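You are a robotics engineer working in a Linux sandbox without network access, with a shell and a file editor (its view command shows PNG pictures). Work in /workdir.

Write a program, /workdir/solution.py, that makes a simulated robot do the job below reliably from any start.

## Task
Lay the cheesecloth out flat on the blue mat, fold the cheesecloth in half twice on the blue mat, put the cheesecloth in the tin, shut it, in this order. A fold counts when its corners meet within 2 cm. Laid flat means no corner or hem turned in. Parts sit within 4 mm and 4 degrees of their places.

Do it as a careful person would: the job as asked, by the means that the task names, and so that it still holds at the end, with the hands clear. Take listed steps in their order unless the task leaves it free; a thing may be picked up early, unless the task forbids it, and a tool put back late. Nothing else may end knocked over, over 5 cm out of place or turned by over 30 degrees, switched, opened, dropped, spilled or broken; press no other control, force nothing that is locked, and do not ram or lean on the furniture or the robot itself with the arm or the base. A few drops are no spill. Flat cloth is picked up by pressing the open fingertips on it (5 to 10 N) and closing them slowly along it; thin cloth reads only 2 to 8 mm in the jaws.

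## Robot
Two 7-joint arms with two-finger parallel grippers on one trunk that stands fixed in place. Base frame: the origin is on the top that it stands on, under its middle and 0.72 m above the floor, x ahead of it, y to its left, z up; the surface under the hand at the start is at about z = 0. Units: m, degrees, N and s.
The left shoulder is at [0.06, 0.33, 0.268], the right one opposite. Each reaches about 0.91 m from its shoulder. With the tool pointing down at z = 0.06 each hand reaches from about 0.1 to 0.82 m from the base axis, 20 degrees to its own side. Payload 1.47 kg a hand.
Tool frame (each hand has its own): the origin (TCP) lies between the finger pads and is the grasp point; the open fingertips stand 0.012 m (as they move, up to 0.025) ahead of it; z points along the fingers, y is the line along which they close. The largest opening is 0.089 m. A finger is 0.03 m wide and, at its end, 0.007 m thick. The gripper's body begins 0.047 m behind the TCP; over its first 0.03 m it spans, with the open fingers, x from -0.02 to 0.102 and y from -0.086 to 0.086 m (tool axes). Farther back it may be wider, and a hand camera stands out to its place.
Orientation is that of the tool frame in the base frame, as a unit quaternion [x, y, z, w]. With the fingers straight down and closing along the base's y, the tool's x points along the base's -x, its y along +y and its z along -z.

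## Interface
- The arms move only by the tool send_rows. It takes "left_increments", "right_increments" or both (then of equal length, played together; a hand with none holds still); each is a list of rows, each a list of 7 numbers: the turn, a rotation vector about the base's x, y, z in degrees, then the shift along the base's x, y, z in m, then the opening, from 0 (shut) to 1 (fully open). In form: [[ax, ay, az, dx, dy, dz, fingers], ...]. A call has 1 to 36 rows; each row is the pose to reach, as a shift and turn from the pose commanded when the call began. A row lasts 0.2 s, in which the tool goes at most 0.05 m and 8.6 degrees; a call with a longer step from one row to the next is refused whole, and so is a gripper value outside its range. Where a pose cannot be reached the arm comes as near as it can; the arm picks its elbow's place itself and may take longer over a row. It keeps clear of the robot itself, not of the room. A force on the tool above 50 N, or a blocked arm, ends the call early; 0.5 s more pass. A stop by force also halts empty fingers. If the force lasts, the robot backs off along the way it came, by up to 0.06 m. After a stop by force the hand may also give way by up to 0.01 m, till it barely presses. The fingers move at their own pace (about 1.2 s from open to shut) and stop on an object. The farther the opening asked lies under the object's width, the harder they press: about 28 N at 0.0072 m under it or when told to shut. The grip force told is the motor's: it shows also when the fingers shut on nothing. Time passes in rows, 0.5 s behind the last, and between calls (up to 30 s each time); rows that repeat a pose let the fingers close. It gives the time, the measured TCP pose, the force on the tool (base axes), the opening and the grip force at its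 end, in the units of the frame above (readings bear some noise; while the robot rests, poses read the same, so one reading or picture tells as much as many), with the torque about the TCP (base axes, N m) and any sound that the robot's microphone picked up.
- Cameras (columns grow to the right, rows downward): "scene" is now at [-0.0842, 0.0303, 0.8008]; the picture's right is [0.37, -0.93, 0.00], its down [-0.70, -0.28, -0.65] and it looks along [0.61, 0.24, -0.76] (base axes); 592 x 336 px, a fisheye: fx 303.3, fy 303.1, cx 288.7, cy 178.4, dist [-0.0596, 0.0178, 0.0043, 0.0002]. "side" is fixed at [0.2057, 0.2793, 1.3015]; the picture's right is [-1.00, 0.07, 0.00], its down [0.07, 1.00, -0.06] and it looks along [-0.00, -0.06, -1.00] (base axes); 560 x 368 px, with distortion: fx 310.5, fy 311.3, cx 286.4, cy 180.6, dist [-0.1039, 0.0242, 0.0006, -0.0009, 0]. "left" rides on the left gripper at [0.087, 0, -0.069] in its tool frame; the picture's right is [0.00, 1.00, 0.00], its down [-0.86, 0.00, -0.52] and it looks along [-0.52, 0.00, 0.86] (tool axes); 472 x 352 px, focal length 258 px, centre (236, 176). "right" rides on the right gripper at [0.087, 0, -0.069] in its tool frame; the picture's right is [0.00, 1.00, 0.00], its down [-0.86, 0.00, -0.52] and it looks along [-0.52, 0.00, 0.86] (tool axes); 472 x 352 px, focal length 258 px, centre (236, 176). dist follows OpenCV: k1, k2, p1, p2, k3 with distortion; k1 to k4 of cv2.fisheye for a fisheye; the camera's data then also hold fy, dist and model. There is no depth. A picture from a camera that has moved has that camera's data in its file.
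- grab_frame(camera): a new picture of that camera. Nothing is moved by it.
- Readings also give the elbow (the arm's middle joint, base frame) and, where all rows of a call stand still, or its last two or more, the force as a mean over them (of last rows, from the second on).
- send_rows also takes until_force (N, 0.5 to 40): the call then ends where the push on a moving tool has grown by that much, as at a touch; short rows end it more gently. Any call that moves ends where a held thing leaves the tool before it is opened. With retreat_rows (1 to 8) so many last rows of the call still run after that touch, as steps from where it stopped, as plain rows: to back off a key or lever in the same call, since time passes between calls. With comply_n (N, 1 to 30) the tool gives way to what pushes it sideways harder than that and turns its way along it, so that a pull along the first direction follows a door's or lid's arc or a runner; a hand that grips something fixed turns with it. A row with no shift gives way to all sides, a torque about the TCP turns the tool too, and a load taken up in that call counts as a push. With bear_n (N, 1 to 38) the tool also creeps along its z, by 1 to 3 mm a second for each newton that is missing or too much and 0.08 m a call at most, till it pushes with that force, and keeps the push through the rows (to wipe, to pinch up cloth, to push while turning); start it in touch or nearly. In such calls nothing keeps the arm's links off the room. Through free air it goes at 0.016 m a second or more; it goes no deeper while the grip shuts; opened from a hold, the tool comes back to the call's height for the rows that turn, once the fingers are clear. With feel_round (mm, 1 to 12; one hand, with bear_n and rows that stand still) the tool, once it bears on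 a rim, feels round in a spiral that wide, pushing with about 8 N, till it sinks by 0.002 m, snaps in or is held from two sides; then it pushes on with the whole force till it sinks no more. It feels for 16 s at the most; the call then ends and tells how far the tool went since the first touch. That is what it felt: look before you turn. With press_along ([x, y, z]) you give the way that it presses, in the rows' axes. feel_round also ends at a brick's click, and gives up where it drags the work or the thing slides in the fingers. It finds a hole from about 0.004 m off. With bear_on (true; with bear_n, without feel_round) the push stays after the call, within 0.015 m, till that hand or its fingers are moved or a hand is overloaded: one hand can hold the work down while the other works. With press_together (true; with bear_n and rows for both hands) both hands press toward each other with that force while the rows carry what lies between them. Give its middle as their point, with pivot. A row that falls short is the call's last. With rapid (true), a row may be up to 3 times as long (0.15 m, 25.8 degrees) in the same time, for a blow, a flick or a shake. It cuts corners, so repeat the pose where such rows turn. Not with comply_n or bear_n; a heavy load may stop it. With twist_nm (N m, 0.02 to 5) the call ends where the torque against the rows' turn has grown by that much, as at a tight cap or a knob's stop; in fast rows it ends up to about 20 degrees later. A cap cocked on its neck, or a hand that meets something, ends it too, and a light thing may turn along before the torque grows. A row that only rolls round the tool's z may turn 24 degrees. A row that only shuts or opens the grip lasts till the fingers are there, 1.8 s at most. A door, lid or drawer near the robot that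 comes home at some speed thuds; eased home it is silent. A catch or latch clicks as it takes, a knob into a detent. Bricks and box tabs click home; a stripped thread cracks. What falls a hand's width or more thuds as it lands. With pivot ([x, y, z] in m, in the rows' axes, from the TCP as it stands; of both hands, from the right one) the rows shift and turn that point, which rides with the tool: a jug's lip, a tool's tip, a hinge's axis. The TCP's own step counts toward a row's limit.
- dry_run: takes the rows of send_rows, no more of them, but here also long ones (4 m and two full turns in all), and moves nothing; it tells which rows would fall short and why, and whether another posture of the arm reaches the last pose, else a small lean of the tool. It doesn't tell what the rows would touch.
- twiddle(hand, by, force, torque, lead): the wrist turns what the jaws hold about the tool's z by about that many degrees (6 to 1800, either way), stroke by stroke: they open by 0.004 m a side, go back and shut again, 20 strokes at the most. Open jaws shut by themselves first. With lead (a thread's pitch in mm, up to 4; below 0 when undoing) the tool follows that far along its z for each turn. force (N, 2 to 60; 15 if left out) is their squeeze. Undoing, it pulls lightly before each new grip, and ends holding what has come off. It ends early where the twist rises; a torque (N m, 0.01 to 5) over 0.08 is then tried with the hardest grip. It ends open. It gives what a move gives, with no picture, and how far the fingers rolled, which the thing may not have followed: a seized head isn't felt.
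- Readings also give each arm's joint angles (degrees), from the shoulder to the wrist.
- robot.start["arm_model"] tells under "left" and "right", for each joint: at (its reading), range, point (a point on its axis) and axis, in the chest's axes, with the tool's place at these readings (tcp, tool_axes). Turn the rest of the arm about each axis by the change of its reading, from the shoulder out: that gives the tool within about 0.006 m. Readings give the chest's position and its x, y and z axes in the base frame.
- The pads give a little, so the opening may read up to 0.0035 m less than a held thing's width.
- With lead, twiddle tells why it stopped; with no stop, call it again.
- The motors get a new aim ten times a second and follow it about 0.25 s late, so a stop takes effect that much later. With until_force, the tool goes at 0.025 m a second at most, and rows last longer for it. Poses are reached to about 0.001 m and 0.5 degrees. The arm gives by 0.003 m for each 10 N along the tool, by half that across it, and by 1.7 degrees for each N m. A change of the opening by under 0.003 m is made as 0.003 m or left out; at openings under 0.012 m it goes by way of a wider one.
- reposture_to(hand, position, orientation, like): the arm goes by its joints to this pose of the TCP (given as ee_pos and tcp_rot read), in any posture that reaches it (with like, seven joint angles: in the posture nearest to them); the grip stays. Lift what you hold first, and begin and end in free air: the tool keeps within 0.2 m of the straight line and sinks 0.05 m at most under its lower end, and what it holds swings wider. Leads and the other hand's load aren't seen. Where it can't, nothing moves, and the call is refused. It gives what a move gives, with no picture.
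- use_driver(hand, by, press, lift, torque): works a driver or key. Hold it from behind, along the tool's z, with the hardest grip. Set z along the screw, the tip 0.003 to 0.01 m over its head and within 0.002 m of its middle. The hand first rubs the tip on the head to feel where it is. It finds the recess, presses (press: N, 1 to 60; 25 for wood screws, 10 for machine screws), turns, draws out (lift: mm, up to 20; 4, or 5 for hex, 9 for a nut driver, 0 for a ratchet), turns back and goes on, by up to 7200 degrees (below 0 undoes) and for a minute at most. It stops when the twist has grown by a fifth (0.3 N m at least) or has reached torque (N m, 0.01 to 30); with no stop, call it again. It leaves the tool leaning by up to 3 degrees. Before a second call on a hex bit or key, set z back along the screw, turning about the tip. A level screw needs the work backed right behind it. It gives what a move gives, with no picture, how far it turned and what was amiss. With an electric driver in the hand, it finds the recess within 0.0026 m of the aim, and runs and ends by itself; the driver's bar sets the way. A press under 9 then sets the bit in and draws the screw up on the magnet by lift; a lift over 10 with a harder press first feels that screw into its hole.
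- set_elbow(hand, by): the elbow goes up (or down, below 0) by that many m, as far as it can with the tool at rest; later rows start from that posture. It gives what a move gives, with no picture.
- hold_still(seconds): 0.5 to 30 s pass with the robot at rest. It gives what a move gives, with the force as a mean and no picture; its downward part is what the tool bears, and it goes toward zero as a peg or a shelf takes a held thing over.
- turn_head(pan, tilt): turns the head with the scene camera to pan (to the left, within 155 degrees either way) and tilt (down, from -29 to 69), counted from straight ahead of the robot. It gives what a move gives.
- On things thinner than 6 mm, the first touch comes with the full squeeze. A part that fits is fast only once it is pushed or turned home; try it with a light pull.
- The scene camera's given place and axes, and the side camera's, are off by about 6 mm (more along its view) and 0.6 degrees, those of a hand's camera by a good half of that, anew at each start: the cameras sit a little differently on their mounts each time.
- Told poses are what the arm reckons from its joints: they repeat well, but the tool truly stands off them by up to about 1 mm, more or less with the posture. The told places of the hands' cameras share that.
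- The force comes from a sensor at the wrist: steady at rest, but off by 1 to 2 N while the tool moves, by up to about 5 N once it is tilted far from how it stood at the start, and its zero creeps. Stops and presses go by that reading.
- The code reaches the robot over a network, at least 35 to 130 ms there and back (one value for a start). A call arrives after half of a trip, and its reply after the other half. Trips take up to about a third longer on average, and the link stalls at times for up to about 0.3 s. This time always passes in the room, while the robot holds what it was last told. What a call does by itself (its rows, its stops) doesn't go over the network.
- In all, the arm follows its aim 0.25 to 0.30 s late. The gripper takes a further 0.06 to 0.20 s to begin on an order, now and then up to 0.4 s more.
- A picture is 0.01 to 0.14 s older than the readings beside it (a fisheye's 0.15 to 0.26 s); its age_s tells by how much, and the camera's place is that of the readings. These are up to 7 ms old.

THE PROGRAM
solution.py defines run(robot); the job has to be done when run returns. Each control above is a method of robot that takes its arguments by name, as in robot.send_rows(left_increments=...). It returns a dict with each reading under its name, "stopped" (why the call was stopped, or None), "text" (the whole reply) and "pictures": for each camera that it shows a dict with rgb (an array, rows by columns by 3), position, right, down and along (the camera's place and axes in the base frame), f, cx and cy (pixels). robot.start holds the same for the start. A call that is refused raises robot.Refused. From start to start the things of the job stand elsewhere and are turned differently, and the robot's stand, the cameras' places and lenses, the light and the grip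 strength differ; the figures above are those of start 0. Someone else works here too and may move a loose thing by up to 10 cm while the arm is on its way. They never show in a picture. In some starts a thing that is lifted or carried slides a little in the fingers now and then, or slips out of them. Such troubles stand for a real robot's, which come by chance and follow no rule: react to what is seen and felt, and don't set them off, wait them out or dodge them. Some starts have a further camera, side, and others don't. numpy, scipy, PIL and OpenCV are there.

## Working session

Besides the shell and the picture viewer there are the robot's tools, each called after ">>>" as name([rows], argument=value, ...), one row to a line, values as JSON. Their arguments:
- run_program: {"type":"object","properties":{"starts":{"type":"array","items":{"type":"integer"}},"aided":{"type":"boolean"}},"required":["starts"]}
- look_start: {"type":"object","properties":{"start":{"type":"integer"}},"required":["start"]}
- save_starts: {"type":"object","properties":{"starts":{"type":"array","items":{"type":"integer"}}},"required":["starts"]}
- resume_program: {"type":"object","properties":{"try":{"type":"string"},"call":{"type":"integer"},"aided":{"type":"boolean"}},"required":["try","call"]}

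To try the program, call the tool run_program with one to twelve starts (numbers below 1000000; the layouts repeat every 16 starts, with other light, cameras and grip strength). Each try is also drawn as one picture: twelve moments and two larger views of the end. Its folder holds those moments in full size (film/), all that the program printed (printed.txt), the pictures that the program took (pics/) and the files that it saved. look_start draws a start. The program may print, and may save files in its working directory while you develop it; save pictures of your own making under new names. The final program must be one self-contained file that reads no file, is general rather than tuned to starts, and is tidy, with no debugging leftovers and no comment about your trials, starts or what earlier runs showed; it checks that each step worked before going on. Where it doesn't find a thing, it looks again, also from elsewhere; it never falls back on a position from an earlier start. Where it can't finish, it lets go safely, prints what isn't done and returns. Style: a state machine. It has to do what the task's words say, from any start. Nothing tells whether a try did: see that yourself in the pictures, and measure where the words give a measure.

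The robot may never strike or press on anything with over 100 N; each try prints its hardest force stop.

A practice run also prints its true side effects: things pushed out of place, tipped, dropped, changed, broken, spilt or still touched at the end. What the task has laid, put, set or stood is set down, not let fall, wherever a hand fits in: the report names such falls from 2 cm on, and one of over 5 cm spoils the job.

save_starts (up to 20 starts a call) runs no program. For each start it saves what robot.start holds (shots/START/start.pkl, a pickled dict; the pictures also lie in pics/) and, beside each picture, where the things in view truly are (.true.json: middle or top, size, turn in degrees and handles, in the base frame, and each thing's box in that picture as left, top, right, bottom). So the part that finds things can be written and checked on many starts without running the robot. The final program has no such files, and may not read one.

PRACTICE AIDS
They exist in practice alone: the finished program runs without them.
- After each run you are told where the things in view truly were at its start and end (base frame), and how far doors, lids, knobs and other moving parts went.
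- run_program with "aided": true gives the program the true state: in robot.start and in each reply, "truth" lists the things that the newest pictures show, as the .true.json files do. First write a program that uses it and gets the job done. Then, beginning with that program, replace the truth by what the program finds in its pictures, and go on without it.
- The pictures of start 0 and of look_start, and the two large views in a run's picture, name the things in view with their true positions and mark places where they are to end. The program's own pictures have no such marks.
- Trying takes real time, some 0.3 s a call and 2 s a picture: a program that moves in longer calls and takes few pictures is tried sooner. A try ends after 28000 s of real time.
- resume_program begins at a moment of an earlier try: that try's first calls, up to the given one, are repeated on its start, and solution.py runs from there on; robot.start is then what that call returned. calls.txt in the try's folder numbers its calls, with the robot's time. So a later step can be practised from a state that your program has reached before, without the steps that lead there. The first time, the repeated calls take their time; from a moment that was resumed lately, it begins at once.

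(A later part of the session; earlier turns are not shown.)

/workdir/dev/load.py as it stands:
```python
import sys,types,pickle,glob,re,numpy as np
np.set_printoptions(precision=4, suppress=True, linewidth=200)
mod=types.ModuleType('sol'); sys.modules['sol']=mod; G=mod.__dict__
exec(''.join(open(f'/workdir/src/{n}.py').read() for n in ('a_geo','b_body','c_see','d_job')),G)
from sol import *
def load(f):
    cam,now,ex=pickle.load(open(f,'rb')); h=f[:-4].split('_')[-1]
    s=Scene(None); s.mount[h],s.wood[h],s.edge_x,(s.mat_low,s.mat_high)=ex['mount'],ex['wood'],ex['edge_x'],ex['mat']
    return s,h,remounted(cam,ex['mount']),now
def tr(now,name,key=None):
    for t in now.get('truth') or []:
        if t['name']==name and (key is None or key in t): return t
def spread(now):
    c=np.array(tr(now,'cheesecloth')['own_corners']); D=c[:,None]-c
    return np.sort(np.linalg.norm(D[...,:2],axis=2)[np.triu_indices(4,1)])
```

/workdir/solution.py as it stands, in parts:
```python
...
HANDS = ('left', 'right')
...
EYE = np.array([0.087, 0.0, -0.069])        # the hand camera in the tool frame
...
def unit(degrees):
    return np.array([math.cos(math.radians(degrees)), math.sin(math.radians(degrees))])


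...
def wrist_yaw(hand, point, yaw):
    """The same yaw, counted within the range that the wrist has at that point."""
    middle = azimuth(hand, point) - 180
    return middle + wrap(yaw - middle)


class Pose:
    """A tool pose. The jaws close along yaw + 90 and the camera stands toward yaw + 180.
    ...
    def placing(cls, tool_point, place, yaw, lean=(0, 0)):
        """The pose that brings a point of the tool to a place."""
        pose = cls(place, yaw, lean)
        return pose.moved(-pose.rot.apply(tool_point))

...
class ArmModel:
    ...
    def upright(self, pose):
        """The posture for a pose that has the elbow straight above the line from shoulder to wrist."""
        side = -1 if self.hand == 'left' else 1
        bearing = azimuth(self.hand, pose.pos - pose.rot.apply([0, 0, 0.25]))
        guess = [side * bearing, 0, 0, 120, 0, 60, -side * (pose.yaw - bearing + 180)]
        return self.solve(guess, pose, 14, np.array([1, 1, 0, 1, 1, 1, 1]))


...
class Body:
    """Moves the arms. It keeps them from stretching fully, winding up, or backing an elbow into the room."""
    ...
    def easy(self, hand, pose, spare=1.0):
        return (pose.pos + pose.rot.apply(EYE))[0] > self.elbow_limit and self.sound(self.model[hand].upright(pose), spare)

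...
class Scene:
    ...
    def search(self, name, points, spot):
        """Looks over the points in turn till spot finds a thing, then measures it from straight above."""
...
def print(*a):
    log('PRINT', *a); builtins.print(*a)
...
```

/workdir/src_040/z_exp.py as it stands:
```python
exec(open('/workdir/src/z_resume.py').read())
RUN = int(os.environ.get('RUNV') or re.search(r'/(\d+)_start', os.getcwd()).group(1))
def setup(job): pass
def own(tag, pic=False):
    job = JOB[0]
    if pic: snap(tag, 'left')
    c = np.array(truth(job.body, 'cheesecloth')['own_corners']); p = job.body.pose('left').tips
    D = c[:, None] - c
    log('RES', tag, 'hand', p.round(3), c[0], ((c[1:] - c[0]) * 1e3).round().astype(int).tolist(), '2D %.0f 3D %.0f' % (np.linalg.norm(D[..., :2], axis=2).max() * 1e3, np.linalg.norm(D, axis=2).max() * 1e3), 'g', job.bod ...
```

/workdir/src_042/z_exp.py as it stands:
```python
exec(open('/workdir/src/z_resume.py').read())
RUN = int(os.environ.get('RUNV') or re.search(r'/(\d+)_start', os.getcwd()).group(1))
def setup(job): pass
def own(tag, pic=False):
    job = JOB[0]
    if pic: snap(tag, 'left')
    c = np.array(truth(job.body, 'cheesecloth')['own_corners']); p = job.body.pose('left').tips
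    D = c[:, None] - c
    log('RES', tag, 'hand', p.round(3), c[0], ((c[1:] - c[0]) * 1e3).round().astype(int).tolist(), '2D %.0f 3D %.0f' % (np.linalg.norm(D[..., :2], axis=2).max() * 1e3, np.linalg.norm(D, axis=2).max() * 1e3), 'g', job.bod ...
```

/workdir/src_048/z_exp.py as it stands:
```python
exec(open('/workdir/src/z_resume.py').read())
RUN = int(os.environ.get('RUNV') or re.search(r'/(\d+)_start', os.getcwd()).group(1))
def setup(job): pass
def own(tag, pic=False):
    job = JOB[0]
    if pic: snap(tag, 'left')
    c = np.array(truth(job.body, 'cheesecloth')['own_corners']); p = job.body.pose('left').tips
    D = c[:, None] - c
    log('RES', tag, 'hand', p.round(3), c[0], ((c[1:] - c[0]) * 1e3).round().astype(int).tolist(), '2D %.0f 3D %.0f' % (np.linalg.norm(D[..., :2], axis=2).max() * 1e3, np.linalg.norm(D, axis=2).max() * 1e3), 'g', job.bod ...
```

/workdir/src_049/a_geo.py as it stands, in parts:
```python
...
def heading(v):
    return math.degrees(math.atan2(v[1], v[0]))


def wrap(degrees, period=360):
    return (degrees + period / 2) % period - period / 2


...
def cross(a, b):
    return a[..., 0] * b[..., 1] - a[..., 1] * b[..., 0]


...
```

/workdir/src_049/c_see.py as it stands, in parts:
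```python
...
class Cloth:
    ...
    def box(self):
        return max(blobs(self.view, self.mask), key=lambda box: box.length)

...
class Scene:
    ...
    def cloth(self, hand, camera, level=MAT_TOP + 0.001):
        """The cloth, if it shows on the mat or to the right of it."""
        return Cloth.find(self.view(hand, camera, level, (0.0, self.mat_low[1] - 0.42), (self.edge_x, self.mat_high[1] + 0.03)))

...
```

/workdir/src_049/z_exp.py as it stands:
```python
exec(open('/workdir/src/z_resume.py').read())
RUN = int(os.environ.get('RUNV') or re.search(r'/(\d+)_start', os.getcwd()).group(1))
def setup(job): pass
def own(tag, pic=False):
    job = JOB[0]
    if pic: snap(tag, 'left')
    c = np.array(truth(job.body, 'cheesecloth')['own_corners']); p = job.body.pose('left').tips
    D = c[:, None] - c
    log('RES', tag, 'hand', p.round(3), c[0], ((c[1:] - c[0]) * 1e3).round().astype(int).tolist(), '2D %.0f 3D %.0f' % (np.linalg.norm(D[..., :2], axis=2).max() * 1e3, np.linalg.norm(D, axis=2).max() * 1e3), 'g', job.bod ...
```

View /workdir/runs/050_start252/film.png

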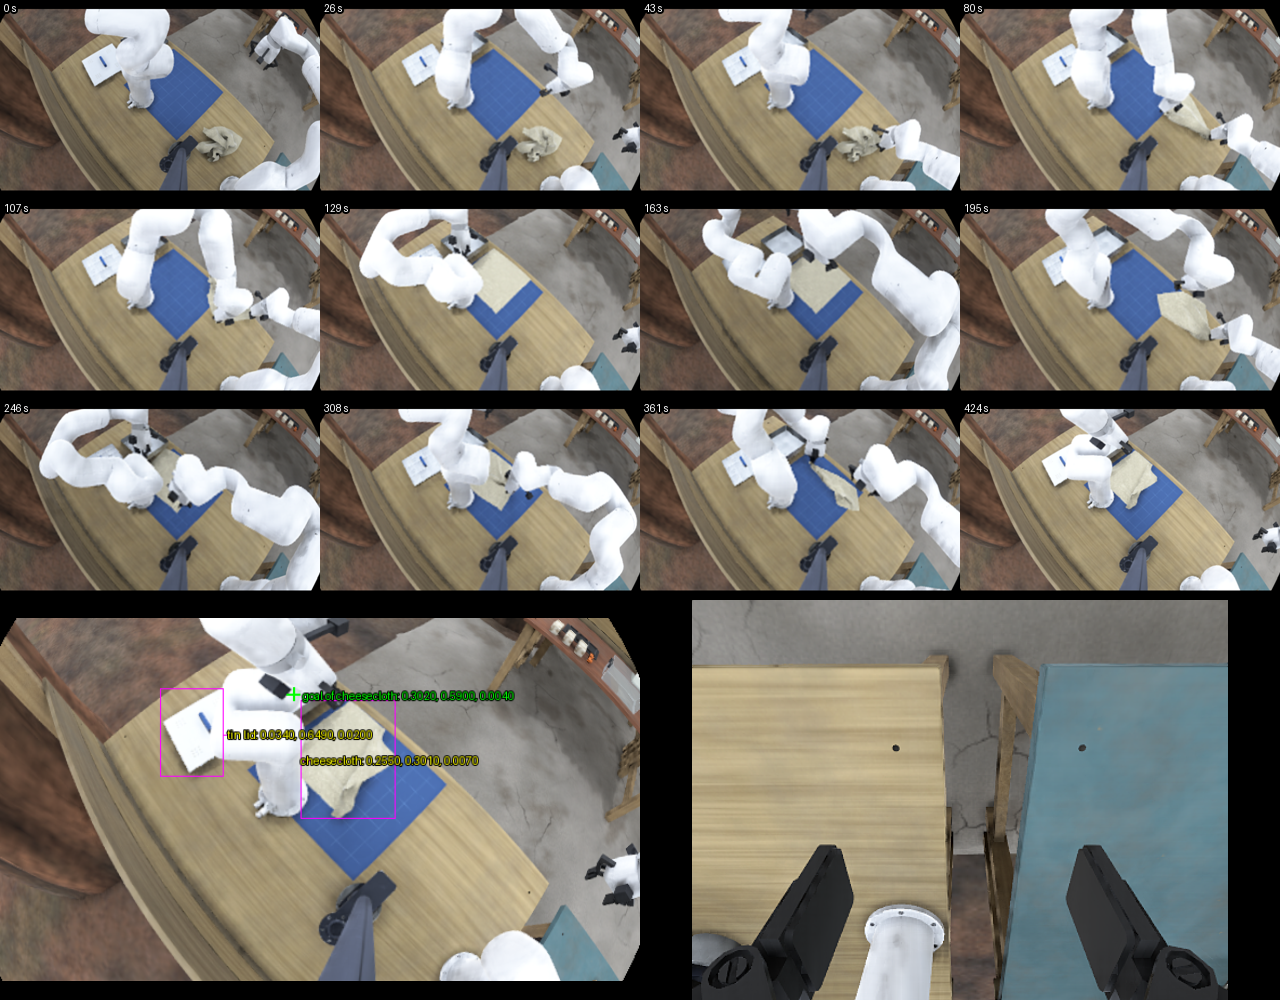

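```bash
cd /workdir; for r in 044* 045* 046* 047* 048* 050*; do for d in runs/$r; do echo $d $(stat -c '%y' $d/solution.py | cut -c12-19) $(stat -c '%y' $(ls $d/p0*.pkl | head -1) | cut -c12-19) $(stat -c '%y' $d/film.png | cut -c12-19); done; done; nproc; cat > dev/t34.py <<'EOF'
from load import *
class R: start=pickle.load(open('/workdir/shots/12/start.pkl','rb'))
b=Body(R); 
for far in (0.415,0.465,0.515):
  b.elbow_limit=far-0.58
  for p in ((0.27,0.295),(0.29,0.27),(0.3,0.33),(0.25,0.38)):
    for h in HANDS:
      for H in (0.42,0.45,0.36):
        out=[]
        for lean in (15,0,30,-15):
            yaw=wrist_yaw(h,p,-180); eye=np.r_[np.array(p)-unit(yaw)*H*math.tan(math.radians(22-lean)),H]
            pose=Pose.placing(EYE,eye,yaw,-unit(yaw)*lean); j,e,err=b.model[h].upright(pose)
            out.append(f"{lean}:{'OK' if b.easy(h,pose) else '--'} J1 {j[0]:.0f} J2 {j[1]:.0f} J4 {j[3]:.0f} ex {e[0]:.2f}")
        if far==0.415: print(far,p,h,H,' | '.join(out))
EOF
cd dev; python3 t34.py; cd ..; cat runs/0{42,43,49,50}_*/moves.txt | grep -oE "\| [lr] [^|]*J\[[^]]*\]" | python3 -c "
import sys,re,collections
c=collections.Counter()
for l in sys.stdin:
    j=eval(re.search(r'J(\[.*\])',l).group(1)); c[(l[2],j[1]//10*10)]+=1
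print(sorted(c.items()))"
```

```text
runs/044_start165 06:35:53 06:49:20 00:00:00
runs/045_start165 06:55:05 06:55:10 00:00:00
runs/046_start165 06:57:33 06:57:38 00:00:00
runs/047_start165 07:00:07 07:00:12 00:00:00
runs/048_start165 07:07:17 07:07:23 00:00:00
runs/050_start240 08:09:36 08:09:46 00:00:00
runs/050_start241 08:08:23 08:08:36 00:00:00
runs/050_start242 08:08:24 08:08:37 00:00:00
runs/050_start243 08:08:25 08:08:36 00:00:00
runs/050_start244 08:08:22 08:08:33 00:00:00
runs/050_start245 08:09:35 08:09:46 00:00:00
runs/050_start246 08:08:21 08:08:32 00:00:00
runs/050_start247 08:09:34 08:09:43 00:00:00
runs/050_start249 08:09:36 08:09:46 00:00:00
runs/050_start252 08:09:35 08:09:47 00:00:00
runs/050_start253 08:08:22 08:08:34 00:00:00
runs/050_start254 08:09:40 08:09:51 00:00:00
2
0.415 (0.27, 0.295) left 0.42 15:-- J1 15 J2 -71 J4 151 ex -0.19 | 0:-- J1 7 J2 -35 J4 128 ex -0.07 | 30:OK J1 153 J2 -91 J4 150 ex 0.32 | -15:OK J1 4 J2 4 J4 86 ex 0.13
0.415 (0.27, 0.295) left 0.45 15:-- J1 14 J2 -68 J4 145 ex -0.18 | 0:-- J1 6 J2 -32 J4 121 ex -0.05 | 30:OK J1 155 J2 -85 J4 144 ex 0.32 | -15:OK J1 4 J2 11 J4 72 ex 0.17
0.415 (0.27, 0.295) left 0.36 15:-- J1 15 J2 -79 J4 163 ex -0.21 | 0:-- J1 7 J2 -42 J4 142 ex -0.09 | 30:OK J1 149 J2 -103 J4 162 ex 0.32 | -15:OK J1 4 J2 -6 J4 108 ex 0.08
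0.415 (0.27, 0.295) right 0.42 15:-- J1 78 J2 40 J4 46 ex 0.11 | 0:-- J1 65 J2 60 J4 8 ex 0.16 | 30:OK J1 91 J2 32 J4 63 ex 0.06 | -15:-- J1 52 J2 60 J4 11 ex 0.21
0.415 (0.27, 0.295) right 0.45 15:-- J1 78 J2 44 J4 34 ex 0.11 | 0:-- J1 64 J2 58 J4 8 ex 0.16 | 30:OK J1 92 J2 34 J4 56 ex 0.05 | -15:-- J1 50 J2 59 J4 11 ex 0.21
0.415 (0.27, 0.295) right 0.36 15:OK J1 78 J2 35 J4 63 ex 0.10 | 0:-- J1 67 J2 54 J4 25 ex 0.15 | 30:OK J1 90 J2 32 J4 73 ex 0.06 | -15:-- J1 54 J2 63 J4 11 ex 0.21
0.415 (0.29, 0.27) left 0.42 15:-- J1 21 J2 -65 J4 149 ex -0.17 | 0:-- J1 11 J2 -31 J4 125 ex -0.04 | 30:OK J1 102 J2 -91 J4 156 ex 0.12 | -15:OK J1 7 J2 9 J4 80 ex 0.16
0.415 (0.29, 0.27) left 0.45 15:-- J1 21 J2 -62 J4 143 ex -0.16 | 0:OK J1 10 J2 -27 J4 118 ex -0.03 | 30:OK J1 110 J2 -86 J4 150 ex 0.16 | -15:OK J1 6 J2 17 J4 64 ex 0.19
0.415 (0.29, 0.27) left 0.36 15:-- J1 22 J2 -71 J4 161 ex -0.18 | 0:-- J1 12 J2 -37 J4 139 ex -0.07 | 30:OK J1 88 J2 -103 J4 169 ex 0.05 | -15:OK J1 7 J2 -2 J4 103 ex 0.10
0.415 (0.29, 0.27) right 0.42 15:OK J1 76 J2 32 J4 58 ex 0.11 | 0:-- J1 62 J2 59 J4 8 ex 0.17 | 30:OK J1 89 J2 26 J4 73 ex 0.06 | -15:-- J1 49 J2 60 J4 11 ex 0.22
0.415 (0.29, 0.27) right 0.45 15:-- J1 76 J2 36 J4 48 ex 0.11 | 0:-- J1 62 J2 57 J4 8 ex 0.17 | 30:OK J1 90 J2 26 J4 68 ex 0.06 | -15:-- J1 48 J2 58 J4 11 ex 0.22
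0.415 (0.29, 0.27) right 0.36 15:OK J1 76 J2 30 J4 72 ex 0.11 | 0:-- J1 64 J2 53 J4 27 ex 0.18 | 30:OK J1 87 J2 26 J4 82 ex 0.07 | -15:-- J1 52 J2 63 J4 11 ex 0.21
0.415 (0.3, 0.33) left 0.42 15:-- J1 -0 J2 -65 J4 150 ex -0.18 | 0:-- J1 -0 J2 -30 J4 125 ex -0.04 | 30:-- J1 -1 J2 -105 J4 163 ex -0.24 | -15:OK J1 -0 J2 10 J4 78 ex 0.16
0.415 (0.3, 0.33) left 0.45 15:-- J1 -0 J2 -62 J4 144 ex -0.17 | 0:OK J1 -0 J2 -27 J4 117 ex -0.02 | 30:-- J1 -2 J2 -100 J4 157 ex -0.24 | -15:OK J1 -0 J2 19 J4 62 ex 0.20
0.415 (0.3, 0.33) left 0.36 15:-- J1 -0 J2 -72 J4 161 ex -0.20 | 0:-- J1 -0 J2 -36 J4 138 ex -0.07 | 30:-- J1 -1 J2 -117 J4 174 ex -0.22 | -15:OK J1 -0 J2 -1 J4 101 ex 0.11
0.415 (0.3, 0.33) right 0.42 15:-- J1 77 J2 62 J4 8 ex 0.12 | 0:-- J1 64 J2 61 J4 8 ex 0.17 | 30:-- J1 89 J2 45 J4 42 ex 0.07 | -15:-- J1 52 J2 61 J4 11 ex 0.21
0.415 (0.3, 0.33) right 0.45 15:-- J1 76 J2 60 J4 8 ex 0.12 | 0:-- J1 63 J2 60 J4 8 ex 0.17 | 30:-- J1 89 J2 48 J4 34 ex 0.06 | -15:-- J1 50 J2 60 J4 11 ex 0.21
0.415 (0.3, 0.33) right 0.36 15:-- J1 77 J2 53 J4 33 ex 0.12 | 0:-- J1 66 J2 65 J4 8 ex 0.17 | 30:OK J1 87 J2 42 J4 58 ex 0.07 | -15:-- J1 54 J2 64 J4 11 ex 0.21
0.415 (0.25, 0.38) left 0.42 15:-- J1 -24 J2 -74 J4 151 ex -0.18 | 0:-- J1 -10 J2 -39 J4 130 ex -0.08 | 30:OK J1 -146 J2 -86 J4 151 ex 0.30 | -15:OK J1 -6 J2 0 J4 90 ex 0.11
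0.415 (0.25, 0.38) left 0.45 15:-- J1 -24 J2 -70 J4 145 ex -0.18 | 0:-- J1 -10 J2 -35 J4 123 ex -0.06 | 30:OK J1 -149 J2 -81 J4 145 ex 0.30 | -15:OK J1 -6 J2 7 J4 78 ex 0.15
0.415 (0.25, 0.38) left 0.36 15:-- J1 -25 J2 -82 J4 163 ex -0.20 | 0:-- J1 -11 J2 -46 J4 144 ex -0.11 | 30:OK J1 -142 J2 -98 J4 163 ex 0.29 | -15:OK J1 -7 J2 -10 J4 111 ex 0.06
0.415 (0.25, 0.38) right 0.42 15:-- J1 81 J2 63 J4 8 ex 0.10 | 0:-- J1 69 J2 62 J4 8 ex 0.15 | 30:-- J1 93 J2 63 J4 13 ex 0.05 | -15:-- J1 56 J2 62 J4 11 ex 0.20
0.415 (0.25, 0.38) right 0.45 15:-- J1 81 J2 61 J4 8 ex 0.10 | 0:-- J1 68 J2 61 J4 8 ex 0.15 | 30:-- J1 94 J2 61 J4 13 ex 0.05 | -15:-- J1 55 J2 61 J4 10 ex 0.20
0.415 (0.25, 0.38) right 0.36 15:-- J1 82 J2 67 J4 10 ex 0.10 | 0:-- J1 71 J2 66 J4 9 ex 0.15 | 30:-- J1 92 J2 62 J4 23 ex 0.05 | -15:-- J1 59 J2 65 J4 11 ex 0.19
[(('l', -110), 11), (('l', -100), 43), (('l', -90), 21), (('l', -80), 3), (('l', -70), 1), (('l', -60), 9), (('l', -50), 46), (('l', -40), 244), (('l', -30), 815), (('l', -20), 1316), (('l', -10), 719), (('l', 0), 1013), (('l', 10), 801), (('l', 20), 432), (('l', 30), 26), (('r', -90), 3), (('r', -60), 1), (('r', -50), 32), (('r', -40), 61), (('r', -30), 843), (('r', -20), 164), (('r', -10), 298), (('r', 0), 540), (('r', 10), 978), (('r', 20), 849), (('r', 30), 343), (('r', 40), 129), (('r', 50), 60), (('r', 60), 22), (('r', 70), 1)]
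```

```bash
cd /workdir/dev; cat > t35.py <<'EOF'
from load import *
for d in sorted(glob.glob('/workdir/runs/043_*')+glob.glob('/workdir/runs/049_*')+glob.glob('/workdir/runs/05[0-9]_*')):
    fs=sorted(glob.glob(d+'/p0*_left.pkl'))
    for i,f in enumerate(fs[:-1]):
        if 'fold_twice' in f and 'assess' in fs[i+1]:
            s,h,cam,now=load(f)
            if now['left_finger_gap']>0.02 or now['left_ee_pos'][2]<0.08: continue
            c=s.cloth('left',cam); b=c.box(); P=np.array(now['left_ee_pos']); o=np.array(tr(now,'cheesecloth')['own_corners'])
            low=o[:,2]<0.03; far=c.edge[c.edge[:,0]>c.edge[:,0].max()-0.03]
            s2,h2,cam2,n2=load(fs[i+1]); o2=np.array(tr(n2,'cheesecloth')['own_corners']); b2=s2.cloth('left',cam2).box(); w=b2.length if abs(wrap(b2.yaw-90,180))<45 else b2.width
            print(d[14:],'len',round(np.ptp(far[:,1])*1e3),'hand',round((o[low,1].mean()-P[1])*1e3),'tips-hand',((o[~low]-P)*1e3).round().astype(int).tolist(),'g',now['left_finger_gap'],now['right_finger_gap'],'=> dy',((o2[~low,1]-o2[low,1].mean())*1e3).round(),'moved',round((o2[low,1].mean()-o[low,1].mean())*1e3),'w',round(w*1e3))
EOF
python3 t35.py; cat > t36.py <<'EOF'
from load import *
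for d in sorted(glob.glob('/workdir/runs/049_*')+glob.glob('/workdir/runs/050_*')):
    for f in sorted(glob.glob(d+'/p0*_stow_left.pkl')):
        s,h,cam,now=load(f); pos=np.array(now['left_ee_pos'])
        if now['left_finger_gap']>0.08 and pos[2]<0.1:
            out=Rotation.from_quat(now['left_tcp_rot']).apply([1,0,0])[:2]; cl=s.cloth('left',cam)
            along,across=(cl.edge-pos[:2])@out,cross(out,cl.edge-pos[:2])
            for depth in np.arange(0.0,-0.05,-0.001):
                b=across[along>depth]
                if b.size and np.ptp(b)>0.082: break
            place=pos[:2]+out*(depth+0.015)+unit(heading(out)+90)*(b.max()+b.min())/2
            c=np.array(tr(now,'cheesecloth')['own_corners'])
            print(d[14:],'shift',round((depth+0.015)*1e3),round((b.max()+b.min())*500),(np.c_[(c[:,:2]-place)@out,cross(out,c[:,:2]-place)]*1e3).round().astype(int).tolist(), 'seen tip',round((along.max()-depth-0.015)*1e3)); break
EOF
python3 t36.py
```

```text
043_start208 len 162 hand 77 tips-hand [[11, -7, -16], [6, -8, -23]] g 0.0041 0.0037 => dy [11. -2.] moved 1 w 163
043_start209 len 151 hand 71 tips-hand [[6, -4, -9], [6, -7, -24]] g 0.0041 0.0048 => dy [26. 12.] moved 46 w 171
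043_start210 len 157 hand 76 tips-hand [[14, -4, -17], [1, -5, -22]] g 0.0036 0.004 => dy [ 9. -4.] moved -1 w 160
043_start211 len 152 hand 75 tips-hand [[9, -7, -12], [1, -7, -27]] g 0.0053 0.0047 => dy [32.  9.] moved -2 w 176
043_start212 len 164 hand 76 tips-hand [[14, -9, -23], [5, -8, -27]] g 0.0035 0.0024 => dy [  2. -25.] moved 0 w 164
043_start212 len 160 hand 75 tips-hand [[3, -7, -23], [5, -2, -2]] g 0.0032 0.0041 => dy [-10.  -2.] moved 8 w 156
043_start213 len 159 hand 71 tips-hand [[13, -4, -15], [5, -5, -23]] g 0.0036 0.0036 => dy [26.  8.] moved 9 w 167
043_start214 len 162 hand 76 tips-hand [[11, -7, -18], [-5, -3, -18]] g 0.0041 0.0037 => dy [14.  7.] moved 29 w 166
043_start215 len 163 hand 78 tips-hand [[15, -7, -10], [-2, -5, -18]] g 0.0041 0.0043 => dy [12.  1.] moved -1 w 163
043_start216 len 158 hand 73 tips-hand [[12, -5, -15], [5, -5, -19]] g 0.0043 0.0043 => dy [18.  3.] moved -1 w 166
043_start217 len 159 hand 67 tips-hand [[12, -8, -17], [-3, -4, -18]] g 0.0038 0.0038 => dy [21.  8.] moved 22 w 162
043_start219 len 164 hand 74 tips-hand [[4, -5, -21], [14, -3, -14]] g 0.0037 0.0039 => dy [ 4. 18.] moved -1 w 165
049_start221 len 162 hand 85 tips-hand [[12, -5, -14], [-12, -3, -9]] g 0.0035 0.0044 => dy [ 11. -10.] moved 3 w 161
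049_start221 len 170 hand 77 tips-hand [[9, -6, -24], [10, 0, 6]] g 0.0035 0.0077 => dy [2. 5.] moved 3 w 154
049_start222 len 157 hand 81 tips-hand [[15, -3, -12], [4, -6, -23]] g 0.0032 0.004 => dy [ 6. -8.] moved 8 w 158
049_start223 len 170 hand 80 tips-hand [[6, -26, -21], [16, -7, -24]] g 0.0027 0.0048 => dy [-6.  2.] moved 1 w 155
049_start224 len 172 hand 87 tips-hand [[15, -7, -23], [6, -7, -28]] g 0.0061 0.0046 => dy [ 0. -6.] moved 4 w 155
049_start225 len 167 hand 84 tips-hand [[13, -7, -22], [5, -9, -28]] g 0.0059 0.0041 => dy [ 2. -3.] moved -4 w 154
049_start225 len 169 hand 79 tips-hand [[5, 1, 2], [2, -6, -23]] g 0.0037 0.0037 => dy [ 2. -7.] moved 1 w 157
049_start227 len 166 hand 85 tips-hand [[14, -4, -13], [7, -6, -22]] g 0.0032 0.0038 => dy [24.  5.] moved 35 w 170
049_start227 len 165 hand 78 tips-hand [[11, 0, 4], [2, -6, -24]] g 0.0035 0.0032 => dy [23.  2.] moved 18 w 161
049_start228 len 157 hand 79 tips-hand [[17, 1, 14], [3, -5, -17]] g 0.0036 0.004 => dy [13. 11.] moved 24 w 159
049_start229 len 156 hand 80 tips-hand [[14, -6, -23], [8, -8, -28]] g 0.0054 0.0044 => dy [ -1. -16.] moved 9 w 151
049_start230 len 168 hand 88 tips-hand [[15, -5, -18], [7, -6, -24]] g 0.0036 0.0048 => dy [ 8. -9.] moved 7 w 160
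049_start231 len 159 hand 77 tips-hand [[14, -7, -22], [4, -8, -28]] g 0.0059 0.0035 => dy [ 1. -3.] moved -3 w 155
049_start232 len 169 hand 87 tips-hand [[16, -6, -22], [10, -8, -28]] g 0.0061 0.0044 => dy [ -2. -14.] moved 6 w 152
049_start232 len 168 hand 81 tips-hand [[17, 1, -1], [9, -6, -25]] g 0.0036 0.0021 => dy [ -2. -37.] moved 65 w 162
050_start240 len 162 hand 87 tips-hand [[9, -4, -15], [4, -6, -24]] g 0.0031 0.0043 => dy [11. -1.] moved 10 w 160
050_start241 len 168 hand 84 tips-hand [[5, 2, 17], [6, -4, -17]] g 0.0036 0.004 => dy [ 3. -5.] moved 1 w 154
050_start242 len 161 hand 93 tips-hand [[12, -5, -23], [6, -4, -22]] g 0.0039 0.0055 => dy [28.  5.] moved 13 w 170
050_start243 len 142 hand 90 tips-hand [[13, -4, -14], [9, -6, -24]] g 0.0035 0.0045 => dy [34. 27.] moved 16 w 167
050_start244 len 168 hand 91 tips-hand [[13, -4, -14], [9, -6, -24]] g 0.0031 0.0031 => dy [10.  1.] moved 9 w 161
050_start246 len 161 hand 89 tips-hand [[11, -4, -16], [9, -6, -24]] g 0.0032 0.004 => dy [  4. -11.] moved 3 w 156
050_start247 len 167 hand 88 tips-hand [[12, -4, -15], [8, -5, -23]] g 0.0032 0.0041 => dy [14. -3.] moved 0 w 168
050_start249 len 156 hand 87 tips-hand [[12, -4, -20], [5, -5, -26]] g 0.0032 0.0043 => dy [12.  5.] moved 12 w 160
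050_start253 len 163 hand 86 tips-hand [[13, -4, -16], [6, -5, -24]] g 0.003 0.0042 => dy [ 7. -4.] moved 1 w 163
050_start254 len 155 hand 85 tips-hand [[12, -4, -15], [3, -5, -22]] g 0.0032 0.0041 => dy [ 7. -4.] moved 7 w 156
049_start221 shift -12 -1 [[18, -2], [-13, 17], [22, -1], [19, 1]] seen tip 19
049_start222 shift -15 -3 [[14, 1], [17, -5], [23, -2], [11, -9]] seen tip 19
049_start224 shift -14 -5 [[16, 4], [20, -1], [22, -2], [16, -5]] seen tip 19
049_start225 shift -9 -3 [[19, 4], [13, -1], [10, 12], [18, -1]] seen tip 18
049_start228 shift -14 -1 [[9, -6], [16, -7], [24, 0], [19, 3]] seen tip 23
049_start230 shift -15 -5 [[15, 3], [17, -1], [24, 4], [12, -8]] seen tip 18
049_start231 shift -16 1 [[17, 2], [18, -4], [21, -2], [11, 0]] seen tip 17
050_start240 shift -11 -4 [[16, 2], [17, -2], [25, 7], [22, -6]] seen tip 20
050_start241 shift -9 -3 [[28, 5], [26, 7], [22, 0], [19, 6]] seen tip 25
050_start242 shift -11 3 [[1, -12], [5, -20], [27, 1], [14, -20]] seen tip 24
050_start243 shift -11 -2 [[-3, -15], [2, -20], [26, 4], [25, -5]] seen tip 22
050_start244 shift -12 -2 [[14, 4], [16, 2], [27, 5], [26, -6]] seen tip 20
050_start246 shift -9 -2 [[22, 6], [23, 1], [28, 4], [19, -7]] seen tip 21
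050_start247 shift -12 -1 [[11, 0], [15, -9], [29, 2], [17, -11]] seen tip 24
050_start249 shift -12 -2 [[19, -6], [18, -6], [27, 1], [22, -4]] seen tip 19
050_start253 shift -12 -2 [[13, 6], [17, -4], [30, 0], [18, -5]] seen tip 26
050_start254 shift -10 -2 [[19, 0], [20, -4], [27, 0], [16, -4]] seen tip 20
```

```bash
cd /workdir; for n in 240 243 244 246 247 249 253 254; do echo "== $n $(grep -A3 'assess (stage 3' runs/050_start$n/log.txt | grep -oE 'yaw [-0-9.]+' | head -1)"; grep -E "fold_twice" runs/050_start$n/moves.txt | grep -vE "grab_frame|scoop|check_layers|smooth|go<" | sed -n '2,4p' | sed -E 's/J\[[^]]*\]//g' | cut -c1-250; done
```

```text
== 240 yaw 90.0
182.7 +2.0 send_rows move<carry<fold_twice | l [0.44   0.2722 0.015 ] -180 [-4.  0.] g3.1  F[-1.2, -0.6, 0.7] | r [0.3263 0.2735 0.02  ] -1 [13. 15.] g4.3  F[1.2, 0.1, 1.0]
184.4 +1.7 send_rows fold_twice | l [0.4403 0.2924 0.0152] -181 [-4.  4.] g39.7  F[-0.3, -0.5, 0.5] | r [0.325  0.2919 0.0252] -0 [13. 20.] g40.3  F[0.2, 0.0, -0.1]
186.7 +2.3 send_rows move<fold_twice | l [0.4398 0.3537 0.0126] -181 [-4.  4.] g39.7  F[-0.1, -0.3, 0.4] | r [0.3261 0.353  0.024 ] -0 [13. 22.] g40.3  F[0.2, -0.1, 0.0]
== 243 yaw 90.0
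178.7 +1.9 send_rows move<carry<fold_twice | l [0.4352 0.3287 0.0154] -180 [-4. -0.] g3.5  F[-2.6, 0.4, 1.9] | r [0.3271 0.3287 0.0181] 0 [13. 15.] g4.5  F[2.6, -0.5, -0.3]
180.3 +1.6 send_rows fold_twice | l [0.4336 0.3503 0.0147] -180 [-4.  4.] g39.5  F[0.2, 0.1, 0.2] | r [0.3229 0.3473 0.0259] 0 [13. 20.] g40.0  F[-0.4, -0.4, -0.5]
182.5 +2.2 send_rows move<fold_twice | l [0.4346 0.4102 0.0135] -180 [-4.  4.] g39.5  F[0.1, -0.2, 0.6] | r [0.3244 0.4092 0.0249] 0 [13. 22.] g40.0  F[0.1, -0.5, -0.3]
== 244 yaw 175.0
177.5 +1.9 send_rows move<carry<fold_twice | l [0.4452 0.3228 0.016 ] -181 [-3. -0.] g3.1  F[-0.5, -0.5, 4.8] | r [0.331  0.3241 0.0201] 0 [13. 15.] g3.1  F[1.0, 0.2, 0.9]
179.1 +1.6 send_rows fold_twice | l [0.4414 0.343  0.0136] -180 [-4.  4.] g40.1  F[-0.2, -0.4, -0.2] | r [0.3278 0.3431 0.0253] -0 [13. 20.] g40.1  F[0.6, 0.1, 0.1]
181.2 +2.1 send_rows move<fold_twice | l [0.4433 0.405  0.0132] -180 [-4.  4.] g40.1  F[-0.1, -0.1, 0.0] | r [0.3292 0.4038 0.0253] -0 [13. 22.] g40.1  F[0.4, 0.2, 0.5]
== 246 yaw 175.3
181.2 +1.9 send_rows move<carry<fold_twice | l [0.442  0.2678 0.0167] -181 [-4. -0.] g3.6  F[-1.0, 0.6, 4.1] | r [0.3285 0.269  0.0199] -0 [13. 15.] g4.0  F[1.8, 1.0, 1.3]
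182.8 +1.6 send_rows fold_twice | l [0.4389 0.2886 0.0133] -181 [-5.  4.] g39.7  F[0.3, 0.0, -0.1] | r [0.3274 0.288  0.0243] -0 [13. 20.] g39.7  F[-0.2, 0.8, -1.0]
185.1 +2.3 send_rows move<fold_twice | l [0.4415 0.3499 0.0135] -181 [-4.  4.] g39.7  F[0.1, 0.1, -0.1] | r [0.3269 0.3485 0.0251] -1 [13. 22.] g39.7  F[0.0, 0.4, -1.0]
== 247 yaw 76.8
192.9 +2.2 send_rows move<carry<fold_twice | l [0.4344 0.3336 0.0142] -181 [-4. -0.] g3.2  F[0.0, -0.1, 1.9] | r [0.3239 0.3355 0.0193] -1 [13. 14.] g4.1  F[0.5, 0.0, 1.8]
194.6 +1.7 send_rows fold_twice | l [0.4339 0.3543 0.0152] -181 [-4.  4.] g39.9  F[-0.6, 0.0, -0.1] | r [0.3223 0.3544 0.0251] -1 [13. 20.] g39.6  F[0.0, 0.0, 0.0]
196.8 +2.2 send_rows move<fold_twice | l [0.4355 0.4151 0.0136] -182 [-4.  4.] g39.9  F[-0.5, -0.3, -0.5] | r [0.3235 0.4159 0.0237] -1 [13. 22.] g39.6  F[0.0, -0.1, 0.0]
== 249 yaw 88.6
188.0 +2.0 send_rows move<carry<fold_twice | l [0.4417 0.265  0.0141] -181 [-4.  0.] g3.2  F[-2.1, -0.6, -0.3] | r [0.3302 0.2663 0.0203] -0 [13. 15.] g4.3  F[1.9, -0.3, 3.7]
189.7 +1.7 send_rows fold_twice | l [0.4408 0.2853 0.0153] -181 [-4.  4.] g40.3  F[-0.5, -0.4, -0.1] | r [0.3273 0.2825 0.024 ] -0 [13. 19.] g40.3  F[0.5, -0.4, 0.2]
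191.9 +2.2 send_rows move<fold_twice | l [0.4414 0.3447 0.0136] -181 [-4.  4.] g40.3  F[-0.4, -0.6, -0.1] | r [0.3292 0.3453 0.025 ] -0 [13. 22.] g40.3  F[0.6, -0.4, 0.3]
== 253 yaw 73.4
188.1 +1.9 send_rows move<carry<fold_twice | l [0.4416 0.219  0.0174] -181 [-4. -0.] g3.0  F[-1.8, 0.1, 6.3] | r [0.3329 0.2189 0.0201] -0 [13. 15.] g4.2  F[3.1, 0.4, 1.5]
189.7 +1.6 send_rows fold_twice | l [0.4372 0.2394 0.0121] -180 [-4.  4.] g39.9  F[0.1, 0.0, -0.3] | r [0.3284 0.2384 0.0244] 0 [12. 20.] g39.9  F[0.2, 0.2, 0.3]
191.9 +2.2 send_rows move<fold_twice | l [0.4387 0.3009 0.0139] -180 [-4.  4.] g39.9  F[0.1, -0.2, -0.4] | r [0.3303 0.2989 0.0249] -1 [13. 22.] g39.9  F[0.2, 0.1, 0.2]
== 254 yaw 174.4
187.1 +2.1 send_rows move<carry<fold_twice | l [0.4404 0.2219 0.0148] -181 [-4. -0.] g3.2  F[-0.5, 0.1, 2.0] | r [0.3266 0.2243 0.0195] -1 [14. 15.] g4.1  F[0.7, 0.0, 1.0]
188.7 +1.6 send_rows fold_twice | l [0.441  0.2431 0.0144] -181 [-4.  4.] g39.6  F[0.0, -0.3, -0.1] | r [0.3262 0.2427 0.0258] -1 [13. 20.] g39.6  F[-0.1, -0.3, 1.0]
191.0 +2.3 send_rows move<fold_twice | l [0.4418 0.3028 0.0133] -181 [-4.  4.] g39.6  F[0.0, -0.2, 0.3] | r [0.3268 0.3037 0.0243] -0 [13. 22.] g39.6  F[0.1, -0.1, 1.2]
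```

```bash
cd /workdir; ls; cat build.sh; wc -l src/*.py; cat src/a_geo.py
```

```text
build.sh
dev
pics
runs
shots
solution.py
src
src_011
src_018
src_020
src_029
src_034
src_036
src_040
src_042
src_048
src_049
start0
cat src/a_geo.py src/b_body.py src/c_see.py src/d_job.py src/z_dev.py src/$1.py > solution.py
   155 src/a_geo.py
   221 src/b_body.py
   462 src/c_see.py
   732 src/d_job.py
    67 src/x1.py
    47 src/x10.py
    81 src/x11.py
    31 src/x12.py
    20 src/x13.py
    19 src/x14.py
    56 src/x15.py
    68 src/x16.py
    15 src/x17.py
    18 src/x18.py
    18 src/x19.py
   110 src/x2.py
    67 src/x20.py
    16 src/x21.py
    95 src/x3.py
     6 src/x4.py
    47 src/x5.py
    30 src/x6.py
     6 src/x7.py
    41 src/x8.py
    42 src/x9.py
    71 src/z_dev.py
     9 src/z_exp.py
    18 src/z_resume.py
  2568 total
"""Lays a cheesecloth flat on the mat, folds it twice, puts it in the tin and shuts the tin."""
import math
from contextlib import suppress
from dataclasses import dataclass, replace

import cv2
import numpy as np
from scipy import ndimage, optimize
from scipy.spatial.transform import Rotation

HANDS = ('left', 'right')
OTHER = {'left': 'right', 'right': 'left'}
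SHOULDER = {'left': np.array([0.06, 0.33]), 'right': np.array([0.06, -0.33])}
JAW = 0.0887                                # widest opening
TIPS = 0.025                                # from the TCP to the shut fingertips
EYE = np.array([0.087, 0.0, -0.069])        # the hand camera in the tool frame
MOUNT_PLAY = np.array([0.003, 0.003, 0.004, 0.006, 0.006, 0.006])     # how far off its mount may be, m and rad
HAND_BALLS = np.array([[0, -0.035, -0.06, 0.033], [0, 0.035, -0.06, 0.033], [0, 0, -0.11, 0.045], [0.075, 0, -0.08, 0.033],
                       [0.045, 0, -0.12, 0.025], [0, 0, -0.17, 0.043], [0, 0, -0.24, 0.048]])      # x, y, z, radius
UP = np.array([0.0, 0.0, 1.0])
FINGERS_DOWN = Rotation.from_quat([0, 1, 0, 0])

MAT_TOP = 0.003
CLOTH_SIDE = 0.298
TIN_SIDE, TIN_RIM = 0.216, 0.05
LID_SIDE, LID_TOP, LID_SHUT = 0.224, 0.019, 0.056       # its top on the table and on the tin


class Setback(Exception):
    """A step did not go as planned; the job looks again and goes on from what it sees."""


# ---------------------------------------------------------------- geometry

def unit(degrees):
    return np.array([math.cos(math.radians(degrees)), math.sin(math.radians(degrees))])


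def heading(v):
    return math.degrees(math.atan2(v[1], v[0]))


def wrap(degrees, period=360):
    return (degrees + period / 2) % period - period / 2


def length(v):
    return float(np.linalg.norm(v))


def direction(v):
    return v / length(v)


def cross(a, b):
    return a[..., 0] * b[..., 1] - a[..., 1] * b[..., 0]


def azimuth(hand, point):
    return heading(np.asarray(point)[:2] - SHOULDER[hand])


def relief(hand, point, way=None):
    """The lean that eases the arm: fingertips inward at a point near the shoulder, outward at a far one.
    With way, the lean keeps to that line."""
    outward = unit(azimuth(hand, point))
    if way is not None:
        outward = way * math.copysign(1, way @ outward)
    return outward if length(np.asarray(point)[:2] - SHOULDER[hand]) > 0.45 else -outward


def wrist_yaw(hand, point, yaw):
    """The same yaw, counted within the range that the wrist has at that point."""
    middle = azimuth(hand, point) - 180
    return middle + wrap(yaw - middle)


class Pose:
    """A tool pose. The jaws close along yaw + 90 and the camera stands toward yaw + 180.
    lean is a level vector that says where the fingertips point; its length is in degrees."""

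    def __init__(self, pos, yaw, lean=(0, 0)):
        self.pos, self.yaw, self.lean = np.array(pos, float), float(yaw), np.array(lean, float)
        self.rot = Rotation.from_rotvec([self.lean[1], -self.lean[0], 0], degrees=True) \
            * Rotation.from_euler('z', self.yaw, degrees=True) * FINGERS_DOWN

    @classmethod
    def placing(cls, tool_point, place, yaw, lean=(0, 0)):
        """The pose that brings a point of the tool to a place."""
        pose = cls(place, yaw, lean)
        return pose.moved(-pose.rot.apply(tool_point))

    @classmethod
    def tips_at(cls, place, yaw, lean=(0, 0)):
        return cls.placing([0, 0, TIPS], place, yaw, lean)

    @property
    def tips(self):
        return self.pos + self.rot.apply([0, 0, TIPS])

    def moved(self, shift):
        return Pose(self.pos + shift, self.yaw, self.lean)

    def toward(self, other, share):
        return Pose(self.pos + (other.pos - self.pos) * share, self.yaw + (other.yaw - self.yaw) * share,
                    self.lean + (other.lean - self.lean) * share)

    def angle_to(self, other):
        return math.degrees((other.rot * self.rot.inv()).magnitude())

    def room_to(self, other):
        """The space between two hands at these poses."""
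        mine, theirs = (pose.pos + pose.rot.apply(HAND_BALLS[:, :3]) for pose in (self, other))
        return (np.linalg.norm(mine[:, None] - theirs, axis=2) - HAND_BALLS[:, 3:] - HAND_BALLS[:, 3]).min()


class ArmModel:
    """Foresees the joint angles and the elbow's place, which the robot picks by itself."""

    def __init__(self, hand, model, chest):
        self.hand, self.zero = hand, np.radians(model['at'])
        self.points, self.tcp = np.array(model['point']) + chest, np.array(model['tcp']) + chest
        self.axes = np.array([direction(np.array(axis)) for axis in model['axis']])
        self.tool = np.array(model['tool_axes']).T

    def forward(self, joints):
        """The TCP, the tool's axes, and a point on and the axis of each joint."""
        turn, shift, points, axes = np.eye(3), np.zeros(3), [], []
        for point, axis, angle in zip(self.points, self.axes, joints - self.zero):
            points.append(turn @ point + shift)
            axes.append(turn @ axis)
            step = cv2.Rodrigues(axis * angle)[0]
            turn, shift = turn @ step, shift + turn @ (point - step @ point)
        return turn @ self.tcp + shift, turn @ self.tool, np.array(points), np.array(axes)

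    def solve(self, joints, pose, steps, movable=1.0):
        """The joints (degrees) that reach the pose with the least change, the elbow, and what error is left."""
        joints, goal = np.radians(joints), pose.rot.as_matrix()
        for _ in range(steps):
            tcp, tool, points, axes = self.forward(joints)
            error = np.r_[pose.pos - tcp, 0.3 * cv2.Rodrigues(goal @ tool.T)[0].ravel()]
            if length(error) < 5e-4:
                break
            jacobian = np.vstack([np.cross(axes, tcp - points).T, 0.3 * axes.T]) * movable
            change = jacobian.T @ np.linalg.solve(jacobian @ jacobian.T + 1e-5 * np.eye(6), error)
            joints = joints + change / max(1, length(change) / 0.6)
        return np.degrees(joints), points[3], length(error)

    def upright(self, pose):
        """The posture for a pose that has the elbow straight above the line from shoulder to wrist."""
        side = -1 if self.hand == 'left' else 1
        bearing = azimuth(self.hand, pose.pos - pose.rot.apply([0, 0, 0.25]))
        guess = [side * bearing, 0, 0, 120, 0, 60, -side * (pose.yaw - bearing + 180)]
        return self.solve(guess, pose, 14, np.array([1, 1, 0, 1, 1, 1, 1]))
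```

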